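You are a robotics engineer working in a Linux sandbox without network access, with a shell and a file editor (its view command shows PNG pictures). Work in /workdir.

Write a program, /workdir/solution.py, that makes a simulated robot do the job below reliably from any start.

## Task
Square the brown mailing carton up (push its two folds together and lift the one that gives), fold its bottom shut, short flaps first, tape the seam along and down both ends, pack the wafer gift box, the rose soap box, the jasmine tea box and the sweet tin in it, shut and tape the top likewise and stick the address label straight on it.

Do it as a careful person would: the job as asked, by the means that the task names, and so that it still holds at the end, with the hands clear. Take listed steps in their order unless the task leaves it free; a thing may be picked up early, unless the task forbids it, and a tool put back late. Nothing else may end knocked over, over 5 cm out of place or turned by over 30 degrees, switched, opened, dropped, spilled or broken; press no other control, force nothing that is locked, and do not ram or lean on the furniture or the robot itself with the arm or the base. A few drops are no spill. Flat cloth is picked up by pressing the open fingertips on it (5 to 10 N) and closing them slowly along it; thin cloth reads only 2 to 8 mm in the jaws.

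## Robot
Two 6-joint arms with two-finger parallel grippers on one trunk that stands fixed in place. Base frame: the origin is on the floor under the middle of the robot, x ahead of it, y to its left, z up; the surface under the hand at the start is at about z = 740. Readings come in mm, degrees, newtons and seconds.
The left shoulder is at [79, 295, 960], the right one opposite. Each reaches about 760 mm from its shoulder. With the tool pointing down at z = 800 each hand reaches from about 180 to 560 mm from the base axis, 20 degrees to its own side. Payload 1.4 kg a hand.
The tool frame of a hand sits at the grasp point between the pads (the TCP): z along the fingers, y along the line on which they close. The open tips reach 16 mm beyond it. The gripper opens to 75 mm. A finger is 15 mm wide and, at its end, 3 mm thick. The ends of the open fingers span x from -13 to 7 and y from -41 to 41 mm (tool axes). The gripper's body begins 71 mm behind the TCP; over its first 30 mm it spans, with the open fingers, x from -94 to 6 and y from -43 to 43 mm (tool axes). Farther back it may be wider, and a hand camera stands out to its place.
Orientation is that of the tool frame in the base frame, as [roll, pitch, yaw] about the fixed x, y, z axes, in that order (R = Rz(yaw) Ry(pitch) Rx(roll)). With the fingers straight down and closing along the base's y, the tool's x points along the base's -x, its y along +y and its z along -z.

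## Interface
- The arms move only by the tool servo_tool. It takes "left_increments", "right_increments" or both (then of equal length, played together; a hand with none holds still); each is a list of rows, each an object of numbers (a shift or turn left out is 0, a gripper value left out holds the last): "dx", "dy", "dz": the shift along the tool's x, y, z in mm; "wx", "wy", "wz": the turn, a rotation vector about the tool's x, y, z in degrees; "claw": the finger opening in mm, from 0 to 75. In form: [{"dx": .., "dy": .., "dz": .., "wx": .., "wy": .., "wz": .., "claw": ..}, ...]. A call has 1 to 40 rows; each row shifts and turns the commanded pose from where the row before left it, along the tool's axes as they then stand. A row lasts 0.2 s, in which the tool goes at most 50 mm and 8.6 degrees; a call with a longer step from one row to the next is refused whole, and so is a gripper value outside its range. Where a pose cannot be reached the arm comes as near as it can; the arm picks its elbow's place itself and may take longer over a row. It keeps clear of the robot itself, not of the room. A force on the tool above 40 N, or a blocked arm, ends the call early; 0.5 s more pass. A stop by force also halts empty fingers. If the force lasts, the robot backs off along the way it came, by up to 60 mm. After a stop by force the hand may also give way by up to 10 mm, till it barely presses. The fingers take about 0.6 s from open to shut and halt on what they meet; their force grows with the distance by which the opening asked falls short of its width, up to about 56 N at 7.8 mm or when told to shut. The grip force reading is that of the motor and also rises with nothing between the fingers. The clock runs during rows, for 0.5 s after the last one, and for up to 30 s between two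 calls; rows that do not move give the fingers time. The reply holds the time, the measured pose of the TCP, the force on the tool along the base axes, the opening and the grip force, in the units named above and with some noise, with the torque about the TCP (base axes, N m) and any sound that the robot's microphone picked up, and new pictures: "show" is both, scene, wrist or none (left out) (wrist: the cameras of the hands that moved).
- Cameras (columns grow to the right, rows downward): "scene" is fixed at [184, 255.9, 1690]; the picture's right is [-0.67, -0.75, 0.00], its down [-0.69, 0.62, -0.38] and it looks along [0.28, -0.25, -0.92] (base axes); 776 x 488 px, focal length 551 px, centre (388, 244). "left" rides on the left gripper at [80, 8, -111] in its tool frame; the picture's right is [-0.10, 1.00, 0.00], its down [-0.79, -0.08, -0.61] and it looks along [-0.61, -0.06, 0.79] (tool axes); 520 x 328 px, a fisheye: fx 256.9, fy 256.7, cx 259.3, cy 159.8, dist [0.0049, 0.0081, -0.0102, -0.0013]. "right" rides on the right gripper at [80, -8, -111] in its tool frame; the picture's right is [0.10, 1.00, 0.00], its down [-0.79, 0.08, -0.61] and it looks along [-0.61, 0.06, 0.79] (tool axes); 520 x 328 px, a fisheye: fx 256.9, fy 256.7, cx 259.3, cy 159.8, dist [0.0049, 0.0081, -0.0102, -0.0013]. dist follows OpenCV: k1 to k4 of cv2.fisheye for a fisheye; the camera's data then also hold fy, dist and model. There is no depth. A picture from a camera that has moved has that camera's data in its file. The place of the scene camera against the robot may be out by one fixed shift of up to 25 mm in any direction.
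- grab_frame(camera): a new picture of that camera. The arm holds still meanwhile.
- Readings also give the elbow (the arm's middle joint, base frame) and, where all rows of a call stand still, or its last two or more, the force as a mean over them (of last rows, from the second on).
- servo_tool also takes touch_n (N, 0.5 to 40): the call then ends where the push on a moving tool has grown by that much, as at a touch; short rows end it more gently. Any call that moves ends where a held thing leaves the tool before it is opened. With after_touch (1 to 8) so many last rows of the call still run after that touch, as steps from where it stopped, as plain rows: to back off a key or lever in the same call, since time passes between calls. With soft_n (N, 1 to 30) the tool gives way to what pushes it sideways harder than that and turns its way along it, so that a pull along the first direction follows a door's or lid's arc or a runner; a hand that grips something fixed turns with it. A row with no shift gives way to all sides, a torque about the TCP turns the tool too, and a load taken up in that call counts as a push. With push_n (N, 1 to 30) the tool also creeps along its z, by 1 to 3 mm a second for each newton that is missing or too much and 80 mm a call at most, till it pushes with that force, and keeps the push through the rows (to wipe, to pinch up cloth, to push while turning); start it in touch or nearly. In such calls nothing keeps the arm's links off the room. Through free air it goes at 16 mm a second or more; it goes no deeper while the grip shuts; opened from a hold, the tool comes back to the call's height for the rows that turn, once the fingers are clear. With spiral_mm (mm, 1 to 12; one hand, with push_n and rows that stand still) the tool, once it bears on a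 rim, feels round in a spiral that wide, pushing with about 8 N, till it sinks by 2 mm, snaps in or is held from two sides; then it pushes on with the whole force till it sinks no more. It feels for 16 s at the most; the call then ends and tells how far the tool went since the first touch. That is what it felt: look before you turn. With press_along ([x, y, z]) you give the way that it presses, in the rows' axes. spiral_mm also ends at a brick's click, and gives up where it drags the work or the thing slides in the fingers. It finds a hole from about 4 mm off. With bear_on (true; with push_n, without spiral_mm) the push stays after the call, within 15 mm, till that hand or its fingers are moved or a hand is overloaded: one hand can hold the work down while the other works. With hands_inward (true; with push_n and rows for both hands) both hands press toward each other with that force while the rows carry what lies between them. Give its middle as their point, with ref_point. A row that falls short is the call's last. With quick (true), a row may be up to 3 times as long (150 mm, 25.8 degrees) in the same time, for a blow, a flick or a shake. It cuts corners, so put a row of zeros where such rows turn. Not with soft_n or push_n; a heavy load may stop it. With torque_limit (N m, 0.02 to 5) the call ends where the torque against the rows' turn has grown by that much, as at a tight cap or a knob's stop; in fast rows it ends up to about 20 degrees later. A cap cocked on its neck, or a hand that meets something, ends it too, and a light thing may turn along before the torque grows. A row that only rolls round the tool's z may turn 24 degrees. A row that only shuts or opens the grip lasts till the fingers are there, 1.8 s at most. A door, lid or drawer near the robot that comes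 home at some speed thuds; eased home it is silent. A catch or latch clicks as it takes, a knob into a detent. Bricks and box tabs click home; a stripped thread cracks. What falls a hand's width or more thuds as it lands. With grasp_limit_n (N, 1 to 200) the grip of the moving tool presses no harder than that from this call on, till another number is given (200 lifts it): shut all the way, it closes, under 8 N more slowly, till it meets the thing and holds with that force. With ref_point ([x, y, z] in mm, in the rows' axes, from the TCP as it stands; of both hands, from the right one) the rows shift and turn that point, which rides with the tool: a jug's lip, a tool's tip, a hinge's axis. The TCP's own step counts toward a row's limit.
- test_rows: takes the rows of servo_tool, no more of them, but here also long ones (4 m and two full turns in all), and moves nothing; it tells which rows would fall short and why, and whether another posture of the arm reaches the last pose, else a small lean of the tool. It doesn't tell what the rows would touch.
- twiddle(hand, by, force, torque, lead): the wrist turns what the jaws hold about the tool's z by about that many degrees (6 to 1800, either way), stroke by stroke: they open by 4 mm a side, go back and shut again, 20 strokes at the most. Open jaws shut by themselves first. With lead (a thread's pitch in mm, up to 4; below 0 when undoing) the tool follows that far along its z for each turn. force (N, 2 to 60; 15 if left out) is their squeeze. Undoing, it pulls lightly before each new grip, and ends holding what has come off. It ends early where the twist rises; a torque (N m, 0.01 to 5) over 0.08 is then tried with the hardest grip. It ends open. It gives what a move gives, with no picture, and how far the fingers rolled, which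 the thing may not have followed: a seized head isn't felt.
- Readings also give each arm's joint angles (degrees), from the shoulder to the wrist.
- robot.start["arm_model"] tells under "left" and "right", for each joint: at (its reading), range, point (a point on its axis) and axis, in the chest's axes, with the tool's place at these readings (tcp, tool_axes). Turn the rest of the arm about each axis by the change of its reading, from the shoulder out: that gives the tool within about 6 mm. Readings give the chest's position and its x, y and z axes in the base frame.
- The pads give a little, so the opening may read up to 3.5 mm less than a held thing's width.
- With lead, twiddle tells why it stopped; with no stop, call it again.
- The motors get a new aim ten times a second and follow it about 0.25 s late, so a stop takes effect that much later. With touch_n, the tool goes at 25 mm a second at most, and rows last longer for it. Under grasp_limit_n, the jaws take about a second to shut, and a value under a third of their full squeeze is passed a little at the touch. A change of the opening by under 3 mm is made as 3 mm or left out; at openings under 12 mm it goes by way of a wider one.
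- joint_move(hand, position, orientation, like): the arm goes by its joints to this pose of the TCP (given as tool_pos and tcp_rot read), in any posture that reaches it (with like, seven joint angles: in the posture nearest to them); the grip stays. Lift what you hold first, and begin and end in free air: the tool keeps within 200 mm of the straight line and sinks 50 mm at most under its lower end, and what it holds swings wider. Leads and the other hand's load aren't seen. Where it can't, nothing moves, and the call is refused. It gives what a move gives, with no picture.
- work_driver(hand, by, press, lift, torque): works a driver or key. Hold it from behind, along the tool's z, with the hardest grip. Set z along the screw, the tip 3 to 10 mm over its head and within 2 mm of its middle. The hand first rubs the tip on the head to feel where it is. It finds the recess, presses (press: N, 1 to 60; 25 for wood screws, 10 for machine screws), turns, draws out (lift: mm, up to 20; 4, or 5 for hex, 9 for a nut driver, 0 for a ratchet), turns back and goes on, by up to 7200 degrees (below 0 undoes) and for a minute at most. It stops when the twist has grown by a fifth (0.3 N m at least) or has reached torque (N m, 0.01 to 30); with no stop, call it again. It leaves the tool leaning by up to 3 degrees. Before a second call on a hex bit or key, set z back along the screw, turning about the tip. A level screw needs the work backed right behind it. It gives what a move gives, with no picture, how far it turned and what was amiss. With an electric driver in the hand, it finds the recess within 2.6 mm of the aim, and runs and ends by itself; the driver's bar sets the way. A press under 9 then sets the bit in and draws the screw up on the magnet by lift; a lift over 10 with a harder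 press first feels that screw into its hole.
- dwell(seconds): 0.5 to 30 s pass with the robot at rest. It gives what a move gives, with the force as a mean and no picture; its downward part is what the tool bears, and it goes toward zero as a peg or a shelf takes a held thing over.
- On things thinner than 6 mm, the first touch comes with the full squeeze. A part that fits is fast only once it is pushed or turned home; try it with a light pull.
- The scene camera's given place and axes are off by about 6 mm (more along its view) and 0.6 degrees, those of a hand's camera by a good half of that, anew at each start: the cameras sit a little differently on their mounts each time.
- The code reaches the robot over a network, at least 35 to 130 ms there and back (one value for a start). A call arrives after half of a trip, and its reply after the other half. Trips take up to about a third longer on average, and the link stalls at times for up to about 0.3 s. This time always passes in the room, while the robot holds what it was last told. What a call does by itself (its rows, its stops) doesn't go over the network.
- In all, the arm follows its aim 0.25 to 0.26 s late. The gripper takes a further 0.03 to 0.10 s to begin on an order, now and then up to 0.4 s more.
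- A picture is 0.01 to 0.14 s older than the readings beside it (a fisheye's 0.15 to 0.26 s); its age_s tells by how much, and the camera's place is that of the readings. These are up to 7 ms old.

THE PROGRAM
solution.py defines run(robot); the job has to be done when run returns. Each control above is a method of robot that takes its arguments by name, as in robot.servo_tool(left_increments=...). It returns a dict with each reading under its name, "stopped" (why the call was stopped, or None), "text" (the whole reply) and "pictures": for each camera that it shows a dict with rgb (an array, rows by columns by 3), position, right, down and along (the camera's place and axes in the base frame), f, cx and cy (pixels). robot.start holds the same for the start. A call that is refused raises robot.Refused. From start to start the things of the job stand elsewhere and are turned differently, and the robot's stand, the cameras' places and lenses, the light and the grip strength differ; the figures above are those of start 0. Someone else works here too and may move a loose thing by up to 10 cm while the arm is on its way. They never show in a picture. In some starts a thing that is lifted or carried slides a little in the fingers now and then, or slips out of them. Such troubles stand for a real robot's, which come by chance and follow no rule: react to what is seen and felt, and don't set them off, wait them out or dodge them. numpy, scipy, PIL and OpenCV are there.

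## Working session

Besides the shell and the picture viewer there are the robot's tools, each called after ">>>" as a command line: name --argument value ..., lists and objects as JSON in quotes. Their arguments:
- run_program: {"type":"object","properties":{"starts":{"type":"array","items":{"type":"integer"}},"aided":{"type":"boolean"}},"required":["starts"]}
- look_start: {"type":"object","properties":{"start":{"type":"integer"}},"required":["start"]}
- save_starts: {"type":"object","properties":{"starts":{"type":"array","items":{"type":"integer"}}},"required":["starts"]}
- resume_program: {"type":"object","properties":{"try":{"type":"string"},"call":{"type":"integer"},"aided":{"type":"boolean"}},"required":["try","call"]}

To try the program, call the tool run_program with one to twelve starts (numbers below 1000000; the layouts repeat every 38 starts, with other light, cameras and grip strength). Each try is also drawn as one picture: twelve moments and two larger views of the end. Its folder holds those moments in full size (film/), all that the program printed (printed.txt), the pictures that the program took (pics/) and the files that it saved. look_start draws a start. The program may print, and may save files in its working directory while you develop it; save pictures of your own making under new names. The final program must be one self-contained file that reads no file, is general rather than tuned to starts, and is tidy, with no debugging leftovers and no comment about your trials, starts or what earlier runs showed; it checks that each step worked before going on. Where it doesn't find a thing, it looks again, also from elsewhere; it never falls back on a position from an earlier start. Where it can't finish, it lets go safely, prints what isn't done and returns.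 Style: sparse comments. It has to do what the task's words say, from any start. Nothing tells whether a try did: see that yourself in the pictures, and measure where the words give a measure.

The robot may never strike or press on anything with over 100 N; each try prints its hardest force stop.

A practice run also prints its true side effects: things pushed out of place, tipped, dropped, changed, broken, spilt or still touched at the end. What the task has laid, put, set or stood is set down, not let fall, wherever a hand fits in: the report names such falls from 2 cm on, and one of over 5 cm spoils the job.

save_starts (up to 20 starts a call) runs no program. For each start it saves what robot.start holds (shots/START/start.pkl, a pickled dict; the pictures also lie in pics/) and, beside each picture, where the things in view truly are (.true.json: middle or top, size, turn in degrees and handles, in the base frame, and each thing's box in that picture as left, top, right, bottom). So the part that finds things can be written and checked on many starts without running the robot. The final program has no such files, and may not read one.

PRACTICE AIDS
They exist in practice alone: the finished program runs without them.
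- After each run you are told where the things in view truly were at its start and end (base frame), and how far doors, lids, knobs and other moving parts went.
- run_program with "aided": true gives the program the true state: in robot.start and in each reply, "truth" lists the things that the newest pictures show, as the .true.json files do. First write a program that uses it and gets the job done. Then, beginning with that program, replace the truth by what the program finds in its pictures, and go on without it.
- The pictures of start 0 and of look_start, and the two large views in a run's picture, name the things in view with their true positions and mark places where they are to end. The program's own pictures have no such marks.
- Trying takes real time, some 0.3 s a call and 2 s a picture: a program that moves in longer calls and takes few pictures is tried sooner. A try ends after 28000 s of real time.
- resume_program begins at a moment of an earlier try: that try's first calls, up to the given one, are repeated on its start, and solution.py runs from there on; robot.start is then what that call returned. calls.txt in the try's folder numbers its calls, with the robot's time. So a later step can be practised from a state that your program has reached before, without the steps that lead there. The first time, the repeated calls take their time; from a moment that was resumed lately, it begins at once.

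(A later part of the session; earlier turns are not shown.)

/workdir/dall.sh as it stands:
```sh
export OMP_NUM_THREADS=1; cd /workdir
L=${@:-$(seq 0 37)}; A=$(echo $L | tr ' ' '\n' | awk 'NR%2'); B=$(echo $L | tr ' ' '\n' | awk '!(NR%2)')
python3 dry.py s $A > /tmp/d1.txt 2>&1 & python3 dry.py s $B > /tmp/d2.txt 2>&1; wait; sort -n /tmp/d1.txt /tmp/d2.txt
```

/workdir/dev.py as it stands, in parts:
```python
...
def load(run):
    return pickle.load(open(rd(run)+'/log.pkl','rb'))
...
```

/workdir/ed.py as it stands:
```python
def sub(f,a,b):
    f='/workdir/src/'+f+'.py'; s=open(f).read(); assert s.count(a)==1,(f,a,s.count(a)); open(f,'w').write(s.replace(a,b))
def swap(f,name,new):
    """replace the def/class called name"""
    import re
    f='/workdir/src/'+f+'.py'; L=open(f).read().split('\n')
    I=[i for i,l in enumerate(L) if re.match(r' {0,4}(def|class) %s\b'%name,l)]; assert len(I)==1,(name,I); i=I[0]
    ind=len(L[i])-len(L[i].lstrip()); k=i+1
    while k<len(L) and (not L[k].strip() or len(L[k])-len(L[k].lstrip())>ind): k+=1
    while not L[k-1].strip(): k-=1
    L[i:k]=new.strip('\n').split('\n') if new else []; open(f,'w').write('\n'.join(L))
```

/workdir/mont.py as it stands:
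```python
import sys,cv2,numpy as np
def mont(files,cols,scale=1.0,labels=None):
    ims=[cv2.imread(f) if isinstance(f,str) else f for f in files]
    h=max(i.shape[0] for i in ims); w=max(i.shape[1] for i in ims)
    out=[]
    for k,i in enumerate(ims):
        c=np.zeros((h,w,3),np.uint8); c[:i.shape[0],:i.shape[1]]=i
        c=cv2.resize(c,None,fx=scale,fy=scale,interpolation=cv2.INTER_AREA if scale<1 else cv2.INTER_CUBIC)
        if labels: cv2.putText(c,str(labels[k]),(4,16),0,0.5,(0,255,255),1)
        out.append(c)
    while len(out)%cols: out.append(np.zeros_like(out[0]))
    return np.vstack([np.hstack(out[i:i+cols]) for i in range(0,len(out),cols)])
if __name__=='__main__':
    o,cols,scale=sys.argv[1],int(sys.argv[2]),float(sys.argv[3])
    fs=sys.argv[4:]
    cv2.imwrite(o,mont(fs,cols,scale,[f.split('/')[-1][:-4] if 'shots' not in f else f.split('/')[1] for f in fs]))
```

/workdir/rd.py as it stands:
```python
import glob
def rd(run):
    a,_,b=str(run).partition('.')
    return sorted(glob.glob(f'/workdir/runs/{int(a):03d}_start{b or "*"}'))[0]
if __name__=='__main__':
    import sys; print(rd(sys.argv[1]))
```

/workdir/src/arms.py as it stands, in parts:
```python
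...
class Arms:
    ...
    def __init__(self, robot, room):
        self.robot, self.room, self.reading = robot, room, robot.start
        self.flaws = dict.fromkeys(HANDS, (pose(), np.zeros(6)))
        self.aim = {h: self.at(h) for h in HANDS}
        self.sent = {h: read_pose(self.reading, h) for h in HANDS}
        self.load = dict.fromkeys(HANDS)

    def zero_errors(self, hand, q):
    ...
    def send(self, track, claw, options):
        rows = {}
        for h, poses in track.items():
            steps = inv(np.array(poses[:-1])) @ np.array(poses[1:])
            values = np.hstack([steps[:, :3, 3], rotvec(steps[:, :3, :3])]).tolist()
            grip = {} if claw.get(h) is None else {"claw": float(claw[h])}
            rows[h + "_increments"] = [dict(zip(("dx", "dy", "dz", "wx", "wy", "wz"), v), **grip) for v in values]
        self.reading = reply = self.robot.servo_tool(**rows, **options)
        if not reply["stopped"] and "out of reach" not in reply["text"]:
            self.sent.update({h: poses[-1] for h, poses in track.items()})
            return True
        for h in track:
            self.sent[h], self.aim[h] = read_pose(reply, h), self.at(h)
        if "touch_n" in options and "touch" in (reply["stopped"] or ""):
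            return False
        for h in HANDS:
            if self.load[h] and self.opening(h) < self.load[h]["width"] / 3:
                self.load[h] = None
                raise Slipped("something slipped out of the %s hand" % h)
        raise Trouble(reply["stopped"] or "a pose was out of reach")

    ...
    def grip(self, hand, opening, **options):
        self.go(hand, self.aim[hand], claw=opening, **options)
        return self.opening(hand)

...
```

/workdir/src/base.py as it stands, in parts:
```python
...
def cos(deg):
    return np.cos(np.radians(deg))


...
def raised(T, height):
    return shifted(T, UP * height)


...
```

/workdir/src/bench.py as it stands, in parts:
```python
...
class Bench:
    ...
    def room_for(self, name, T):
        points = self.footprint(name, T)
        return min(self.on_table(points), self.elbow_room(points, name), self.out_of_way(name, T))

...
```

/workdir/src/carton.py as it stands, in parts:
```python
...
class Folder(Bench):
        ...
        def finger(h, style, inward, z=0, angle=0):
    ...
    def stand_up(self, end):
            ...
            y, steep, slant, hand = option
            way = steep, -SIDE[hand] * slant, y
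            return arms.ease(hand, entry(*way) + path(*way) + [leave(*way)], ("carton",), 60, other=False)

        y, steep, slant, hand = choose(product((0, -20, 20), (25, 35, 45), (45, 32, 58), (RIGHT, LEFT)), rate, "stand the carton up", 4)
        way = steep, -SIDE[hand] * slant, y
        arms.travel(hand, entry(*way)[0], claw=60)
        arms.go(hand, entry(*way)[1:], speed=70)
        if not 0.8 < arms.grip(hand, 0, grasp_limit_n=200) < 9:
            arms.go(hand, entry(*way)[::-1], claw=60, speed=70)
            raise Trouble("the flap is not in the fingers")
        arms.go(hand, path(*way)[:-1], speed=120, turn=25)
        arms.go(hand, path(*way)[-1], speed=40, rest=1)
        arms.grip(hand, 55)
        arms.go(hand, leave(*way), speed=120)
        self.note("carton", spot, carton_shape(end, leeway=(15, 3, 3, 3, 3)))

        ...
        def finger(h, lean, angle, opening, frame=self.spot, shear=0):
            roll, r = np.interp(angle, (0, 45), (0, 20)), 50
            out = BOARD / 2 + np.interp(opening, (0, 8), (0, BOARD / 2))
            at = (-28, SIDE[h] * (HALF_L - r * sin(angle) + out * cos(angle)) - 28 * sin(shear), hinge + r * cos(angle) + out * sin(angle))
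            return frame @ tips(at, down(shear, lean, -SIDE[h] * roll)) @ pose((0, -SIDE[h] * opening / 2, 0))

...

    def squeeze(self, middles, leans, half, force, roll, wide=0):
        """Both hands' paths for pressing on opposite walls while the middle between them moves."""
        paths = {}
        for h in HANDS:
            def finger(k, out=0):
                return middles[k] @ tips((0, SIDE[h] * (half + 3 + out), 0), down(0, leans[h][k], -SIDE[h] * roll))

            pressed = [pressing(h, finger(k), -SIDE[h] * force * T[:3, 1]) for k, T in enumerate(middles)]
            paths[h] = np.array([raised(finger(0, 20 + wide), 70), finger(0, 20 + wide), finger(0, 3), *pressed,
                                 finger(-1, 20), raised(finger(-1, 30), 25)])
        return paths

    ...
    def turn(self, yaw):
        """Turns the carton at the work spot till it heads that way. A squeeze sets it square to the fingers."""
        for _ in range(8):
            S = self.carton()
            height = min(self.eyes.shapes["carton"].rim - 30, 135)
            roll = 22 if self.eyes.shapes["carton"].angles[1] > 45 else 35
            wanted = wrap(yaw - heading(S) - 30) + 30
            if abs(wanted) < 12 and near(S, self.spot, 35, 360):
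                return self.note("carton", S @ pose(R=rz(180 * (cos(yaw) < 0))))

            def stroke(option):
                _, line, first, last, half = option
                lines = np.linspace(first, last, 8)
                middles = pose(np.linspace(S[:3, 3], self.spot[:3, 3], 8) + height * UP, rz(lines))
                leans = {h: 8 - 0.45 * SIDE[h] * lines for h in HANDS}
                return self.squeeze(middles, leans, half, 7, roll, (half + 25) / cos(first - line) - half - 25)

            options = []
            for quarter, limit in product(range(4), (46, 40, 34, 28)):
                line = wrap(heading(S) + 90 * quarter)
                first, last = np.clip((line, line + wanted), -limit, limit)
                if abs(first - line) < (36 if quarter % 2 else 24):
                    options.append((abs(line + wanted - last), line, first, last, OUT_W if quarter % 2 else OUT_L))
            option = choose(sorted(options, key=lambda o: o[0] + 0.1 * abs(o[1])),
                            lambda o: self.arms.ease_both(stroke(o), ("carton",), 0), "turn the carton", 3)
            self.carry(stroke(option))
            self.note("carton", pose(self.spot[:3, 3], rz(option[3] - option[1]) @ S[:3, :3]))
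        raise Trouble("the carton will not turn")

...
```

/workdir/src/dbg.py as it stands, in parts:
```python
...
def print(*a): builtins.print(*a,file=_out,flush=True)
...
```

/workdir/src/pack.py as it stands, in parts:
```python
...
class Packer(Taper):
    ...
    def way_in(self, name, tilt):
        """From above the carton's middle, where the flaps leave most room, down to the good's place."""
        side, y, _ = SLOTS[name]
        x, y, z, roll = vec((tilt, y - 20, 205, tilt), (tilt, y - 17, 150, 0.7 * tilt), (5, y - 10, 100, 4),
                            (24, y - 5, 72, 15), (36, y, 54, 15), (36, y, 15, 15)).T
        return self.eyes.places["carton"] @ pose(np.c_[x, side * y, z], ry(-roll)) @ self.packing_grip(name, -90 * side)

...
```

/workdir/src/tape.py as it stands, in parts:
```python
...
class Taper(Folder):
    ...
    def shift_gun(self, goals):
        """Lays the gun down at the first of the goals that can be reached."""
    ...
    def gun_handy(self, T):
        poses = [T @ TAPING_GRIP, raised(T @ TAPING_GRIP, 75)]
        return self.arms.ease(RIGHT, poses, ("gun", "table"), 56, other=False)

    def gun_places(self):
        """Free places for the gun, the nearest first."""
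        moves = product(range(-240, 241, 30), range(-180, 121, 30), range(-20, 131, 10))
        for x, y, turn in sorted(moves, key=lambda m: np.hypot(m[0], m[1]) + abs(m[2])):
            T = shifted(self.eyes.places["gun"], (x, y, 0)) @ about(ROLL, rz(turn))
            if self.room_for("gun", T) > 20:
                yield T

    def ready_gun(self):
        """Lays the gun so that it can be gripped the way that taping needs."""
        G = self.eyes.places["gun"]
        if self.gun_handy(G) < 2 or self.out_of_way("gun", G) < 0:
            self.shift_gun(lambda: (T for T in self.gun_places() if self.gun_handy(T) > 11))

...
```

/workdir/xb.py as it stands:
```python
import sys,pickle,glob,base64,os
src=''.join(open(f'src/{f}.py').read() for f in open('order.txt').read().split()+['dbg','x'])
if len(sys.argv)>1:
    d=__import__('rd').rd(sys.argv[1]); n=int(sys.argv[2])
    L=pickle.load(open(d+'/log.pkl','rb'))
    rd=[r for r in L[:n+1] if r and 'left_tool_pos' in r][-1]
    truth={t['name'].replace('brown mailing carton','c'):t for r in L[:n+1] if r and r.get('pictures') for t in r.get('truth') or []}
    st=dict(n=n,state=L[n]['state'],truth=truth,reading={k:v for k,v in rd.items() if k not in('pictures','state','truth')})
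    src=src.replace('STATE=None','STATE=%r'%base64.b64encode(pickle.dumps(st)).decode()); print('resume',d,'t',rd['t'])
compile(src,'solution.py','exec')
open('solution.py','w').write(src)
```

View /workdir/start0/pics/000_scene.png

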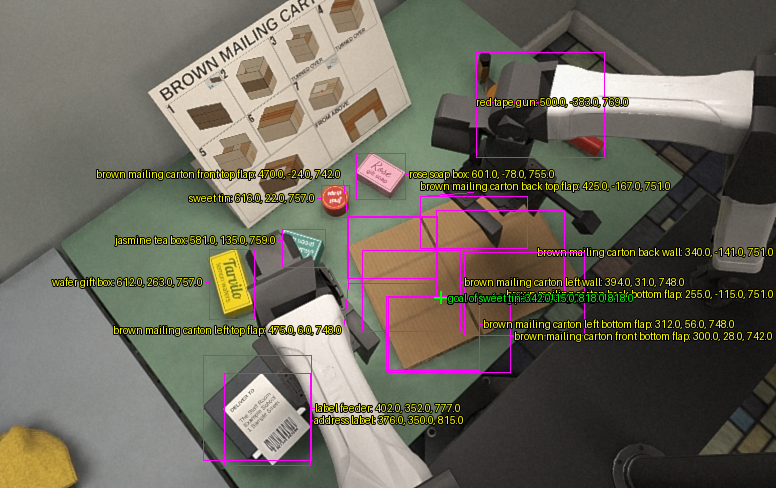

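```bash
cd /workdir; cat dev.py crop.py; python3 - <<'E'
import pickle,numpy as np
L=pickle.load(open('layouts.pkl','rb'))
for s in range(38):
    l=L[s]
    print(s,' '.join('%s(%d,%d,%d)'%(n[:4],T[0,3],T[1,3],np.degrees(np.arctan2(T[1,0],T[0,0]))) for n,T in l.items() if n!='table'), 'tab',np.int_(l['table'].min(0)),np.int_(l['table'].max(0)))
E
ls runs | tail -5; ls runs/057_start1
```

```text
import pickle,json,glob,os,sys
from mont import mont
from rd import rd
for _f in open('/workdir/order.txt').read().split():
    exec(compile(open(f'/workdir/src/{_f}.py').read(),f'src/{_f}.py','exec'))
np.set_printoptions(precision=1,suppress=True,linewidth=170)
def box_edges(c,size,yaw):
    P=np.array([[x,y,z] for x in(-1,1) for y in(-1,1) for z in(-1,1)])*np.array(size)/2
    P=P@rz(yaw).T+c
    return [(P[i],P[j]) for i in range(8) for j in range(i) if bin(i^j).count('1')==1]
def draw(v,edges,scale=2,img=None,col=(255,0,255),T=None):
    if img is None: img=cv2.resize(v.rgb[...,::-1],None,fx=scale,fy=scale,interpolation=cv2.INTER_CUBIC)
    for a,b in edges:
        p=(v.project(np.linspace(a,b,12),T)+0.5)*scale-0.5
        cv2.polylines(img,[np.round(np.clip(p,-1e4,1e4)*16).astype(np.int32)],False,col,1,cv2.LINE_AA,4)
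    return img
def truth0(s):
    T={}
    for c in ['scene','left','right']:
        for t in json.load(open(f'/workdir/shots/{s%38}/pics/000_{c}.true.json'))['things']: T[t['name']]=t
    return T
def load(run):
    return pickle.load(open(rd(run)+'/log.pkl','rb'))
def rectify(v,F,x0,x1,y0,y1,k=3,grid=20):
    xs=np.arange(x0,x1,1/k); ys=np.arange(y1,y0,-1/k)
    X,Y=np.meshgrid(xs,ys); p=v.project(apply(F,np.stack([X,Y,0*X],-1))).astype(np.float32)
    im=cv2.remap(np.uint8(np.clip(v.rgb[...,::-1]*255,0,255)),p[...,0],p[...,1],cv2.INTER_CUBIC)
    if grid:
        for x in range(int(np.ceil(x0/grid))*grid,x1,grid):
            for y in range(int(np.ceil(y0/grid))*grid,y1,grid): cv2.circle(im,(int((x-x0)*k),int((y1-y)*k)),1,(255,255,0),-1)
            cv2.putText(im,str(x),(int((x-x0)*k)-8,10),0,.35,(255,255,0))
        for y in range(int(np.ceil(y0/grid))*grid,y1,grid): cv2.putText(im,str(y),(0,int((y1-y)*k)+4),0,.35,(255,255,0))
    return im
def overlay(v,parts,poses,edges=None,scale=2,others=()):
    im=np.uint8(np.clip(v.rgb[...,::-1]*255*(0.75+0.25*v.clear[...,None])+(1-v.clear[...,None])*vec(40,0,0),0,255))
    im=cv2.resize(im,None,fx=scale,fy=scale,interpolation=cv2.INTER_CUBIC)
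    E=visible_edges(v,parts,poses,others)
    for p,o in zip(v.pixels(E[3]),E[5]): cv2.circle(im,tuple(np.int32(((p+.5)*scale-.5)*16)),20,(255,0,255) if o else (255,255,0),-1,cv2.LINE_AA,4)
    if edges is not None:
        for p in v.pixels(edges[3]): cv2.circle(im,tuple(np.int32(((p+.5)*scale-.5)*16)),14,(0,255,0),-1,cv2.LINE_AA,4)
    return im
LAY=pickle.load(open('/workdir/layouts.pkl','rb'))
def bare(s=None):
    class F: start=pickle.load(open('/workdir/shots/0/start.pkl','rb'))
    a=Arms(F,Room())
    if s is not None: a.room.solids.update({n:SHAPES[n].blocks(T) for n,T in LAY[s].items() if n not in('table','flat carton')})
    return a
def job_at(run,k):
    """Job with the state at call k, and that moment's views."""
    L=load(run); n=max(i for i in range(k+1) if L[i] and 'left_tool_pos' in L[i]); r=dict(L[n]); r['pictures']=dict(r.get('pictures') or {})
    for x in L[n+1:]:
        if 'left_tool_pos' in x: break
        r['pictures'].update(x['pictures'])
    class R: start=r
    j=Job(R); st=L[k]['state']
    for n,o in dict(job=j,arms=j.arms,room=j.room,eyes=j.eyes).items(): o.__dict__.update(st.get(n,{}))
    if st.get('shape'):
        (a,kw),an=st['shape']; j.eyes.shapes['carton']=carton_shape(*a,**kw); j.eyes.shapes['carton'].angles=an
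    return j,{c:j.eyes.view(c) for c in r['pictures']}
import sys,glob,cv2
from mont import mont
# crop.py run cols scale name[:x0,y0,x1,y1]...
from rd import rd
d=rd(sys.argv[1])
ims=[];L=[];box=None
for a in sys.argv[4:]:
    n,_,b=a.partition(':')
    if b: box=[int(x) for x in b.split(',')]
    for f in sorted(glob.glob(d+'/pics/*'+n+'*.png')):
        i=cv2.imread(f)
        if box: i=i[box[1]:box[3],box[0]:box[2]]
        ims.append(i);L.append(f.split('/')[-1][:-4])
m=mont(ims,int(sys.argv[2]),float(sys.argv[3]),L); print(m.shape); cv2.imwrite('v/a.png',m)
0 wafe(612,263,159) rose(601,-78,-165) jasm(581,135,31) swee(616,22,54) flat(385,1,-17) gun(500,-383,11) feed(402,352,4) tab [ 205 -525] [905 465]
1 wafe(701,30,104) rose(573,-183,32) jasm(590,-70,-159) swee(511,-354,105) flat(381,-28,-21) feed(378,193,-14) gun(367,-546,-6) leaf(730,-321,-14) tab [  60 -765] [960 335]
2 wafe(474,210,-13) rose(538,-20,-85) jasm(597,94,45) swee(561,-122,-114) flat(361,17,3) feed(305,269,3) gun(402,-397,13) tab [ 165 -555] [915 460]
3 wafe(483,93,-33) rose(651,-125,-125) jasm(475,-54,59) swee(542,-131,173) flat(300,-161,-47) gun(71,-527,-21) feed(312,125,-29) leaf(569,-411,-26) tab [  52 -800] [935 260]
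4 wafe(492,330,-74) rose(676,389,-162) jasm(601,262,-59) swee(631,-37,40) flat(450,82,-9) feed(361,327,19) gun(600,-273,28) tab [ 205 -490] [1030  585]
5 wafe(289,255,-162) rose(657,-80,24) jasm(636,124,-113) swee(696,37,-152) flat(435,128,9) gun(514,-275,19) feed(351,373,9) tab [ 180 -465] [1020  610]
6 wafe(629,241,99) rose(648,-42,106) jasm(652,75,-7) swee(621,-165,-126) flat(457,30,-9) gun(514,-357,20) feed(433,266,-6) tab [ 260 -495] [965 490]
7 wafe(737,199,-147) rose(740,75,64) jasm(661,4,-11) swee(584,-119,-170) flat(394,-46,-8) gun(395,-455,-5) feed(398,178,-29) leaf(753,-323,-9) tab [ 170 -725] [1030  390]
8 wafe(562,222,35) rose(528,-236,-178) jasm(536,-5,-138) swee(594,-145,17) flat(347,65,-12) gun(347,-395,-12) feed(398,275,8) leaf(749,-158,-9) tab [ 165 -630] [925 435]
9 wafe(592,66,59) rose(573,-224,109) jasm(608,-101,-169) swee(551,-351,140) flat(393,-177,-14) gun(367,-520,-2) feed(447,182,14) tab [ 120 -755] [960 330]
10 wafe(601,211,-128) rose(645,-67,85) jasm(635,29,-165) swee(622,-186,152) flat(425,-12,-3) feed(394,263,-38) gun(467,-380,-6) tab [ 235 -560] [975 445]
11 wafe(513,354,68) rose(645,24,-119) jasm(642,232,45) swee(660,-108,121) flat(389,81,26) gun(472,-353,17) feed(373,286,8) leaf(836,50,0) tab [ 250 -500] [960 490]
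12 wafe(704,218,-153) rose(712,-156,-164) jasm(675,2,-38) swee(678,-277,11) flat(492,-141,-22) gun(521,-511,-12) feed(511,133,-27) leaf(865,-295,-9) tab [ 240 -725] [1095  350]
13 wafe(586,162,-172) rose(567,-90,81) jasm(594,47,83) swee(542,-308,81) flat(367,-60,-19) gun(385,-443,11) feed(328,253,11) leaf(764,-188,-1) tab [ 170 -625] [910 375]
14 wafe(444,327,-89) rose(619,59,72) jasm(620,340,113) swee(690,-77,-126) flat(435,5,-13) gun(588,-256,6) feed(317,365,18) tab [ 200 -490] [965 600]
15 wafe(673,319,-169) rose(696,52,82) jasm(728,166,-26) swee(636,-153,18) flat(502,136,2) gun(636,-282,6) feed(416,363,31) tab [ 280 -500] [1045  530]
16 wafe(482,168,-56) rose(600,-61,13) jasm(589,115,99) swee(617,-152,-59) flat(399,-41,6) feed(310,262,-2) gun(490,-425,9) leaf(802,-63,2) tab [ 210 -580] [940 430]
17 wafe(664,377,11) rose(687,110,113) jasm(692,289,36) swee(735,-140,-115) flat(468,84,-6) feed(489,321,21) gun(638,-330,10) tab [ 275 -490] [1060  550]
18 wafe(659,250,-124) rose(683,-125,46) jasm(709,78,-91) swee(655,-288,108) flat(451,-42,2) gun(537,-476,2) feed(468,239,-10) leaf(913,-121,-1) tab [ 305 -625] [1035  385]
19 wafe(557,242,-109) rose(641,-75,91) jasm(625,68,-172) swee(599,-232,71) flat(372,-19,12) feed(414,236,8) gun(517,-447,13) tab [ 200 -610] [975 420]
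20 wafe(519,-77,-130) rose(691,-105,-166) jasm(529,-284,-142) swee(565,-192,-130) flat(344,-204,-28) gun(209,-505,-23) feed(435,63,-63) leaf(588,-506,-31) tab [  25 -800] [1005  285]
21 wafe(717,167,140) rose(582,66,-78) jasm(706,-41,-23) swee(567,-321,-175) flat(424,-84,-14) gun(399,-432,-12) feed(445,184,-40) leaf(787,-331,-14) tab [ 195 -740] [1050  360]
22 wafe(538,355,114) rose(593,25,-87) jasm(552,198,-14) swee(600,-132,80) flat(379,46,7) feed(304,294,7) gun(440,-357,16) tab [ 155 -535] [955 520]
23 wafe(543,246,68) rose(632,39,-44) jasm(609,-133,93) swee(549,-298,152) flat(433,-19,-21) gun(411,-486,-16) feed(411,185,-18) leaf(760,-258,-20) tab [ 170 -710] [1000  315]
24 wafe(622,361,139) rose(607,-6,-51) jasm(347,155,176) swee(642,-119,-24) flat(431,-58,10) feed(309,282,2) gun(407,-396,11) leaf(792,22,0) tab [ 195 -515] [905 470]
25 wafe(598,23,-14) rose(592,-191,45) jasm(683,-58,56) swee(504,-378,-121) flat(431,-119,-33) gun(274,-524,-17) feed(466,145,2) leaf(719,-362,-31) tab [ 145 -800] [1070  255]
26 wafe(621,178,175) rose(608,27,64) jasm(553,-94,23) swee(562,-182,-16) flat(360,-71,7) gun(405,-392,6) feed(435,191,-24) leaf(757,-134,-9) tab [ 145 -625] [945 450]
27 wafe(608,229,62) rose(608,-177,175) jasm(591,-55,-50) swee(630,-274,178) flat(393,-111,3) gun(457,-464,11) feed(368,263,-8) tab [ 205 -615] [915 375]
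28 wafe(622,267,-132) rose(683,138,150) jasm(668,-55,-39) swee(642,-299,-174) flat(421,-26,22) feed(436,210,-29) gun(443,-484,0) leaf(834,-200,-9) tab [ 210 -670] [1015  400]
29 wafe(689,221,-36) rose(647,-58,-37) jasm(654,109,-11) swee(629,-300,24) flat(459,-43,-5) gun(434,-455,5) feed(440,212,-4) leaf(849,-159,-5) tab [ 230 -655] [1010  395]
30 wafe(546,292,41) rose(596,-92,-92) jasm(591,151,49) swee(556,-269,33) flat(406,-104,-43) gun(416,-414,4) feed(362,222,6) leaf(770,-112,-11) tab [ 160 -620] [945 440]
31 wafe(450,381,105) rose(589,109,166) jasm(638,371,-160) swee(616,-54,107) flat(399,68,-16) gun(513,-307,16) feed(330,349,3) tab [ 160 -455] [960 605]
32 wafe(616,277,-63) rose(606,22,-172) jasm(590,-148,50) swee(579,-304,-100) flat(395,62,0) gun(431,-402,-4) feed(379,294,4) leaf(787,7,-5) tab [ 200 -570] [915 450]
33 wafe(750,189,110) rose(678,-165,23) jasm(728,-65,-146) swee(681,-258,57) flat(503,-37,-10) gun(449,-446,0) feed(502,221,-10) tab [ 235 -665] [1075  400]
34 wafe(521,312,-89) rose(611,-18,-41) jasm(679,271,24) swee(568,-200,-70) flat(349,60,0) gun(507,-339,-9) feed(301,285,23) tab [ 195 -515] [895 475]
35 wafe(528,251,78) rose(658,-63,145) jasm(656,37,-59) swee(623,-199,97) flat(427,-3,-4) gun(411,-414,6) feed(403,254,-4) tab [ 210 -600] [965 420]
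36 wafe(541,242,-94) rose(638,15,160) jasm(642,120,136) swee(616,-143,-77) flat(403,-43,0) feed(348,214,5) gun(441,-410,3) tab [ 180 -640] [955 395]
37 wafe(563,56,-9) rose(596,-41,-91) jasm(523,253,118) swee(610,-156,28) flat(347,36,8) feed(268,282,8) gun(416,-368,17) tab [ 150 -550] [930 515]
056_start6
057_start0
057_start1
057_start35
057_start5
calls.txt
film
film.png
log.pkl
out.txt
pics
printed.txt
solution.py
```

```bash
cd /workdir; cat > /tmp/e.py <<'E'
from ed import *
sub('arms','''        self.load = dict.fromkeys(HANDS)
''','''        self.load, self.shut = dict.fromkeys(HANDS), dict.fromkeys(HANDS, False)
''')
sub('arms','''        rows = {}
        for h, poses in track.items():
''','''        rows = {}
        if not any(self.shut[h] for h in track):
            options = {"grasp_limit_n": 200, **options}
        for h, poses in track.items():
''')
sub('arms','''            rows[h + "_increments"] =''','''            self.shut[h] = grip["claw"] == 0 if grip else self.shut[h]
            rows[h + "_increments"] =''')
import re
for f in ('carton',):
    s=open(f'src/{f}.py').read().replace(', grasp_limit_n=200',''); open(f'src/{f}.py','w').write(s)
sub('carton','def squeeze(self, middles, leans, half, force, roll, wide=0):','def squeeze(self, middles, leans, half, force, roll, wide=0, hover=70):')
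sub('carton','raised(finger(0, 20 + wide), 70)','raised(finger(0, 20 + wide), hover)')
sub('carton','''            roll = 22 if self.eyes.shapes["carton"].angles[1] > 45 else 35
''','''            roll, hover = (22, 70) if self.eyes.shapes["carton"].angles[1] > 45 else (35, 115)
''')
sub('carton','(half + 25) / cos(first - line) - half - 25)','(half + 25) / cos(first - line) - half - 25, hover)')
sub('carton','(36 if quarter % 2 else 24)','(36 if quarter % 2 else 28)')
sub('pack','(24, y - 5, 72, 15), (36, y, 54, 15), (36, y, 15, 15))','(24, y - 5, 72, 17), (36, y, 54, 20), (36, y, 17, 22))')
sub('tape','''            self.shift_gun(lambda: (T for T in self.gun_places() if self.gun_handy(T) > 11))''','''            self.shift_gun(lambda: (T for room, ease in ((20, 11), (10, 7), (3, 3))
                                    for T in self.gun_places(room) if self.gun_handy(T) > ease))''')
sub('tape','def gun_places(self):','def gun_places(self, room=20):')
sub('tape','self.room_for("gun", T) > 20','self.room_for("gun", T) > room')
E
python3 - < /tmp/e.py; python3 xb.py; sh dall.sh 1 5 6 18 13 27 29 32
```

```text
1 spot [410. -50.] steps 27 |
5 spot [410. -50.] steps 27 |
6 spot [410. -50.] steps 27 |
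13 spot [410. -50.] steps 27 |  ease right -3: spare 6 at 1 [ 8 67 37 68 39 -74]; sweet tin -5 at [ 0 |   take the label -2.1 (65 -30) (15 |  ease left -2: spare 4 at 1 [ 23 -10 170 2 124 -75]; robot -4 at [ 1 2 |
18 spot [440. -50.] steps 27 |
27 spot [410. -50.] steps 27 |
29 spot [410. -50.] steps 27 |
32 spot [410. -50.] steps 27 |
```

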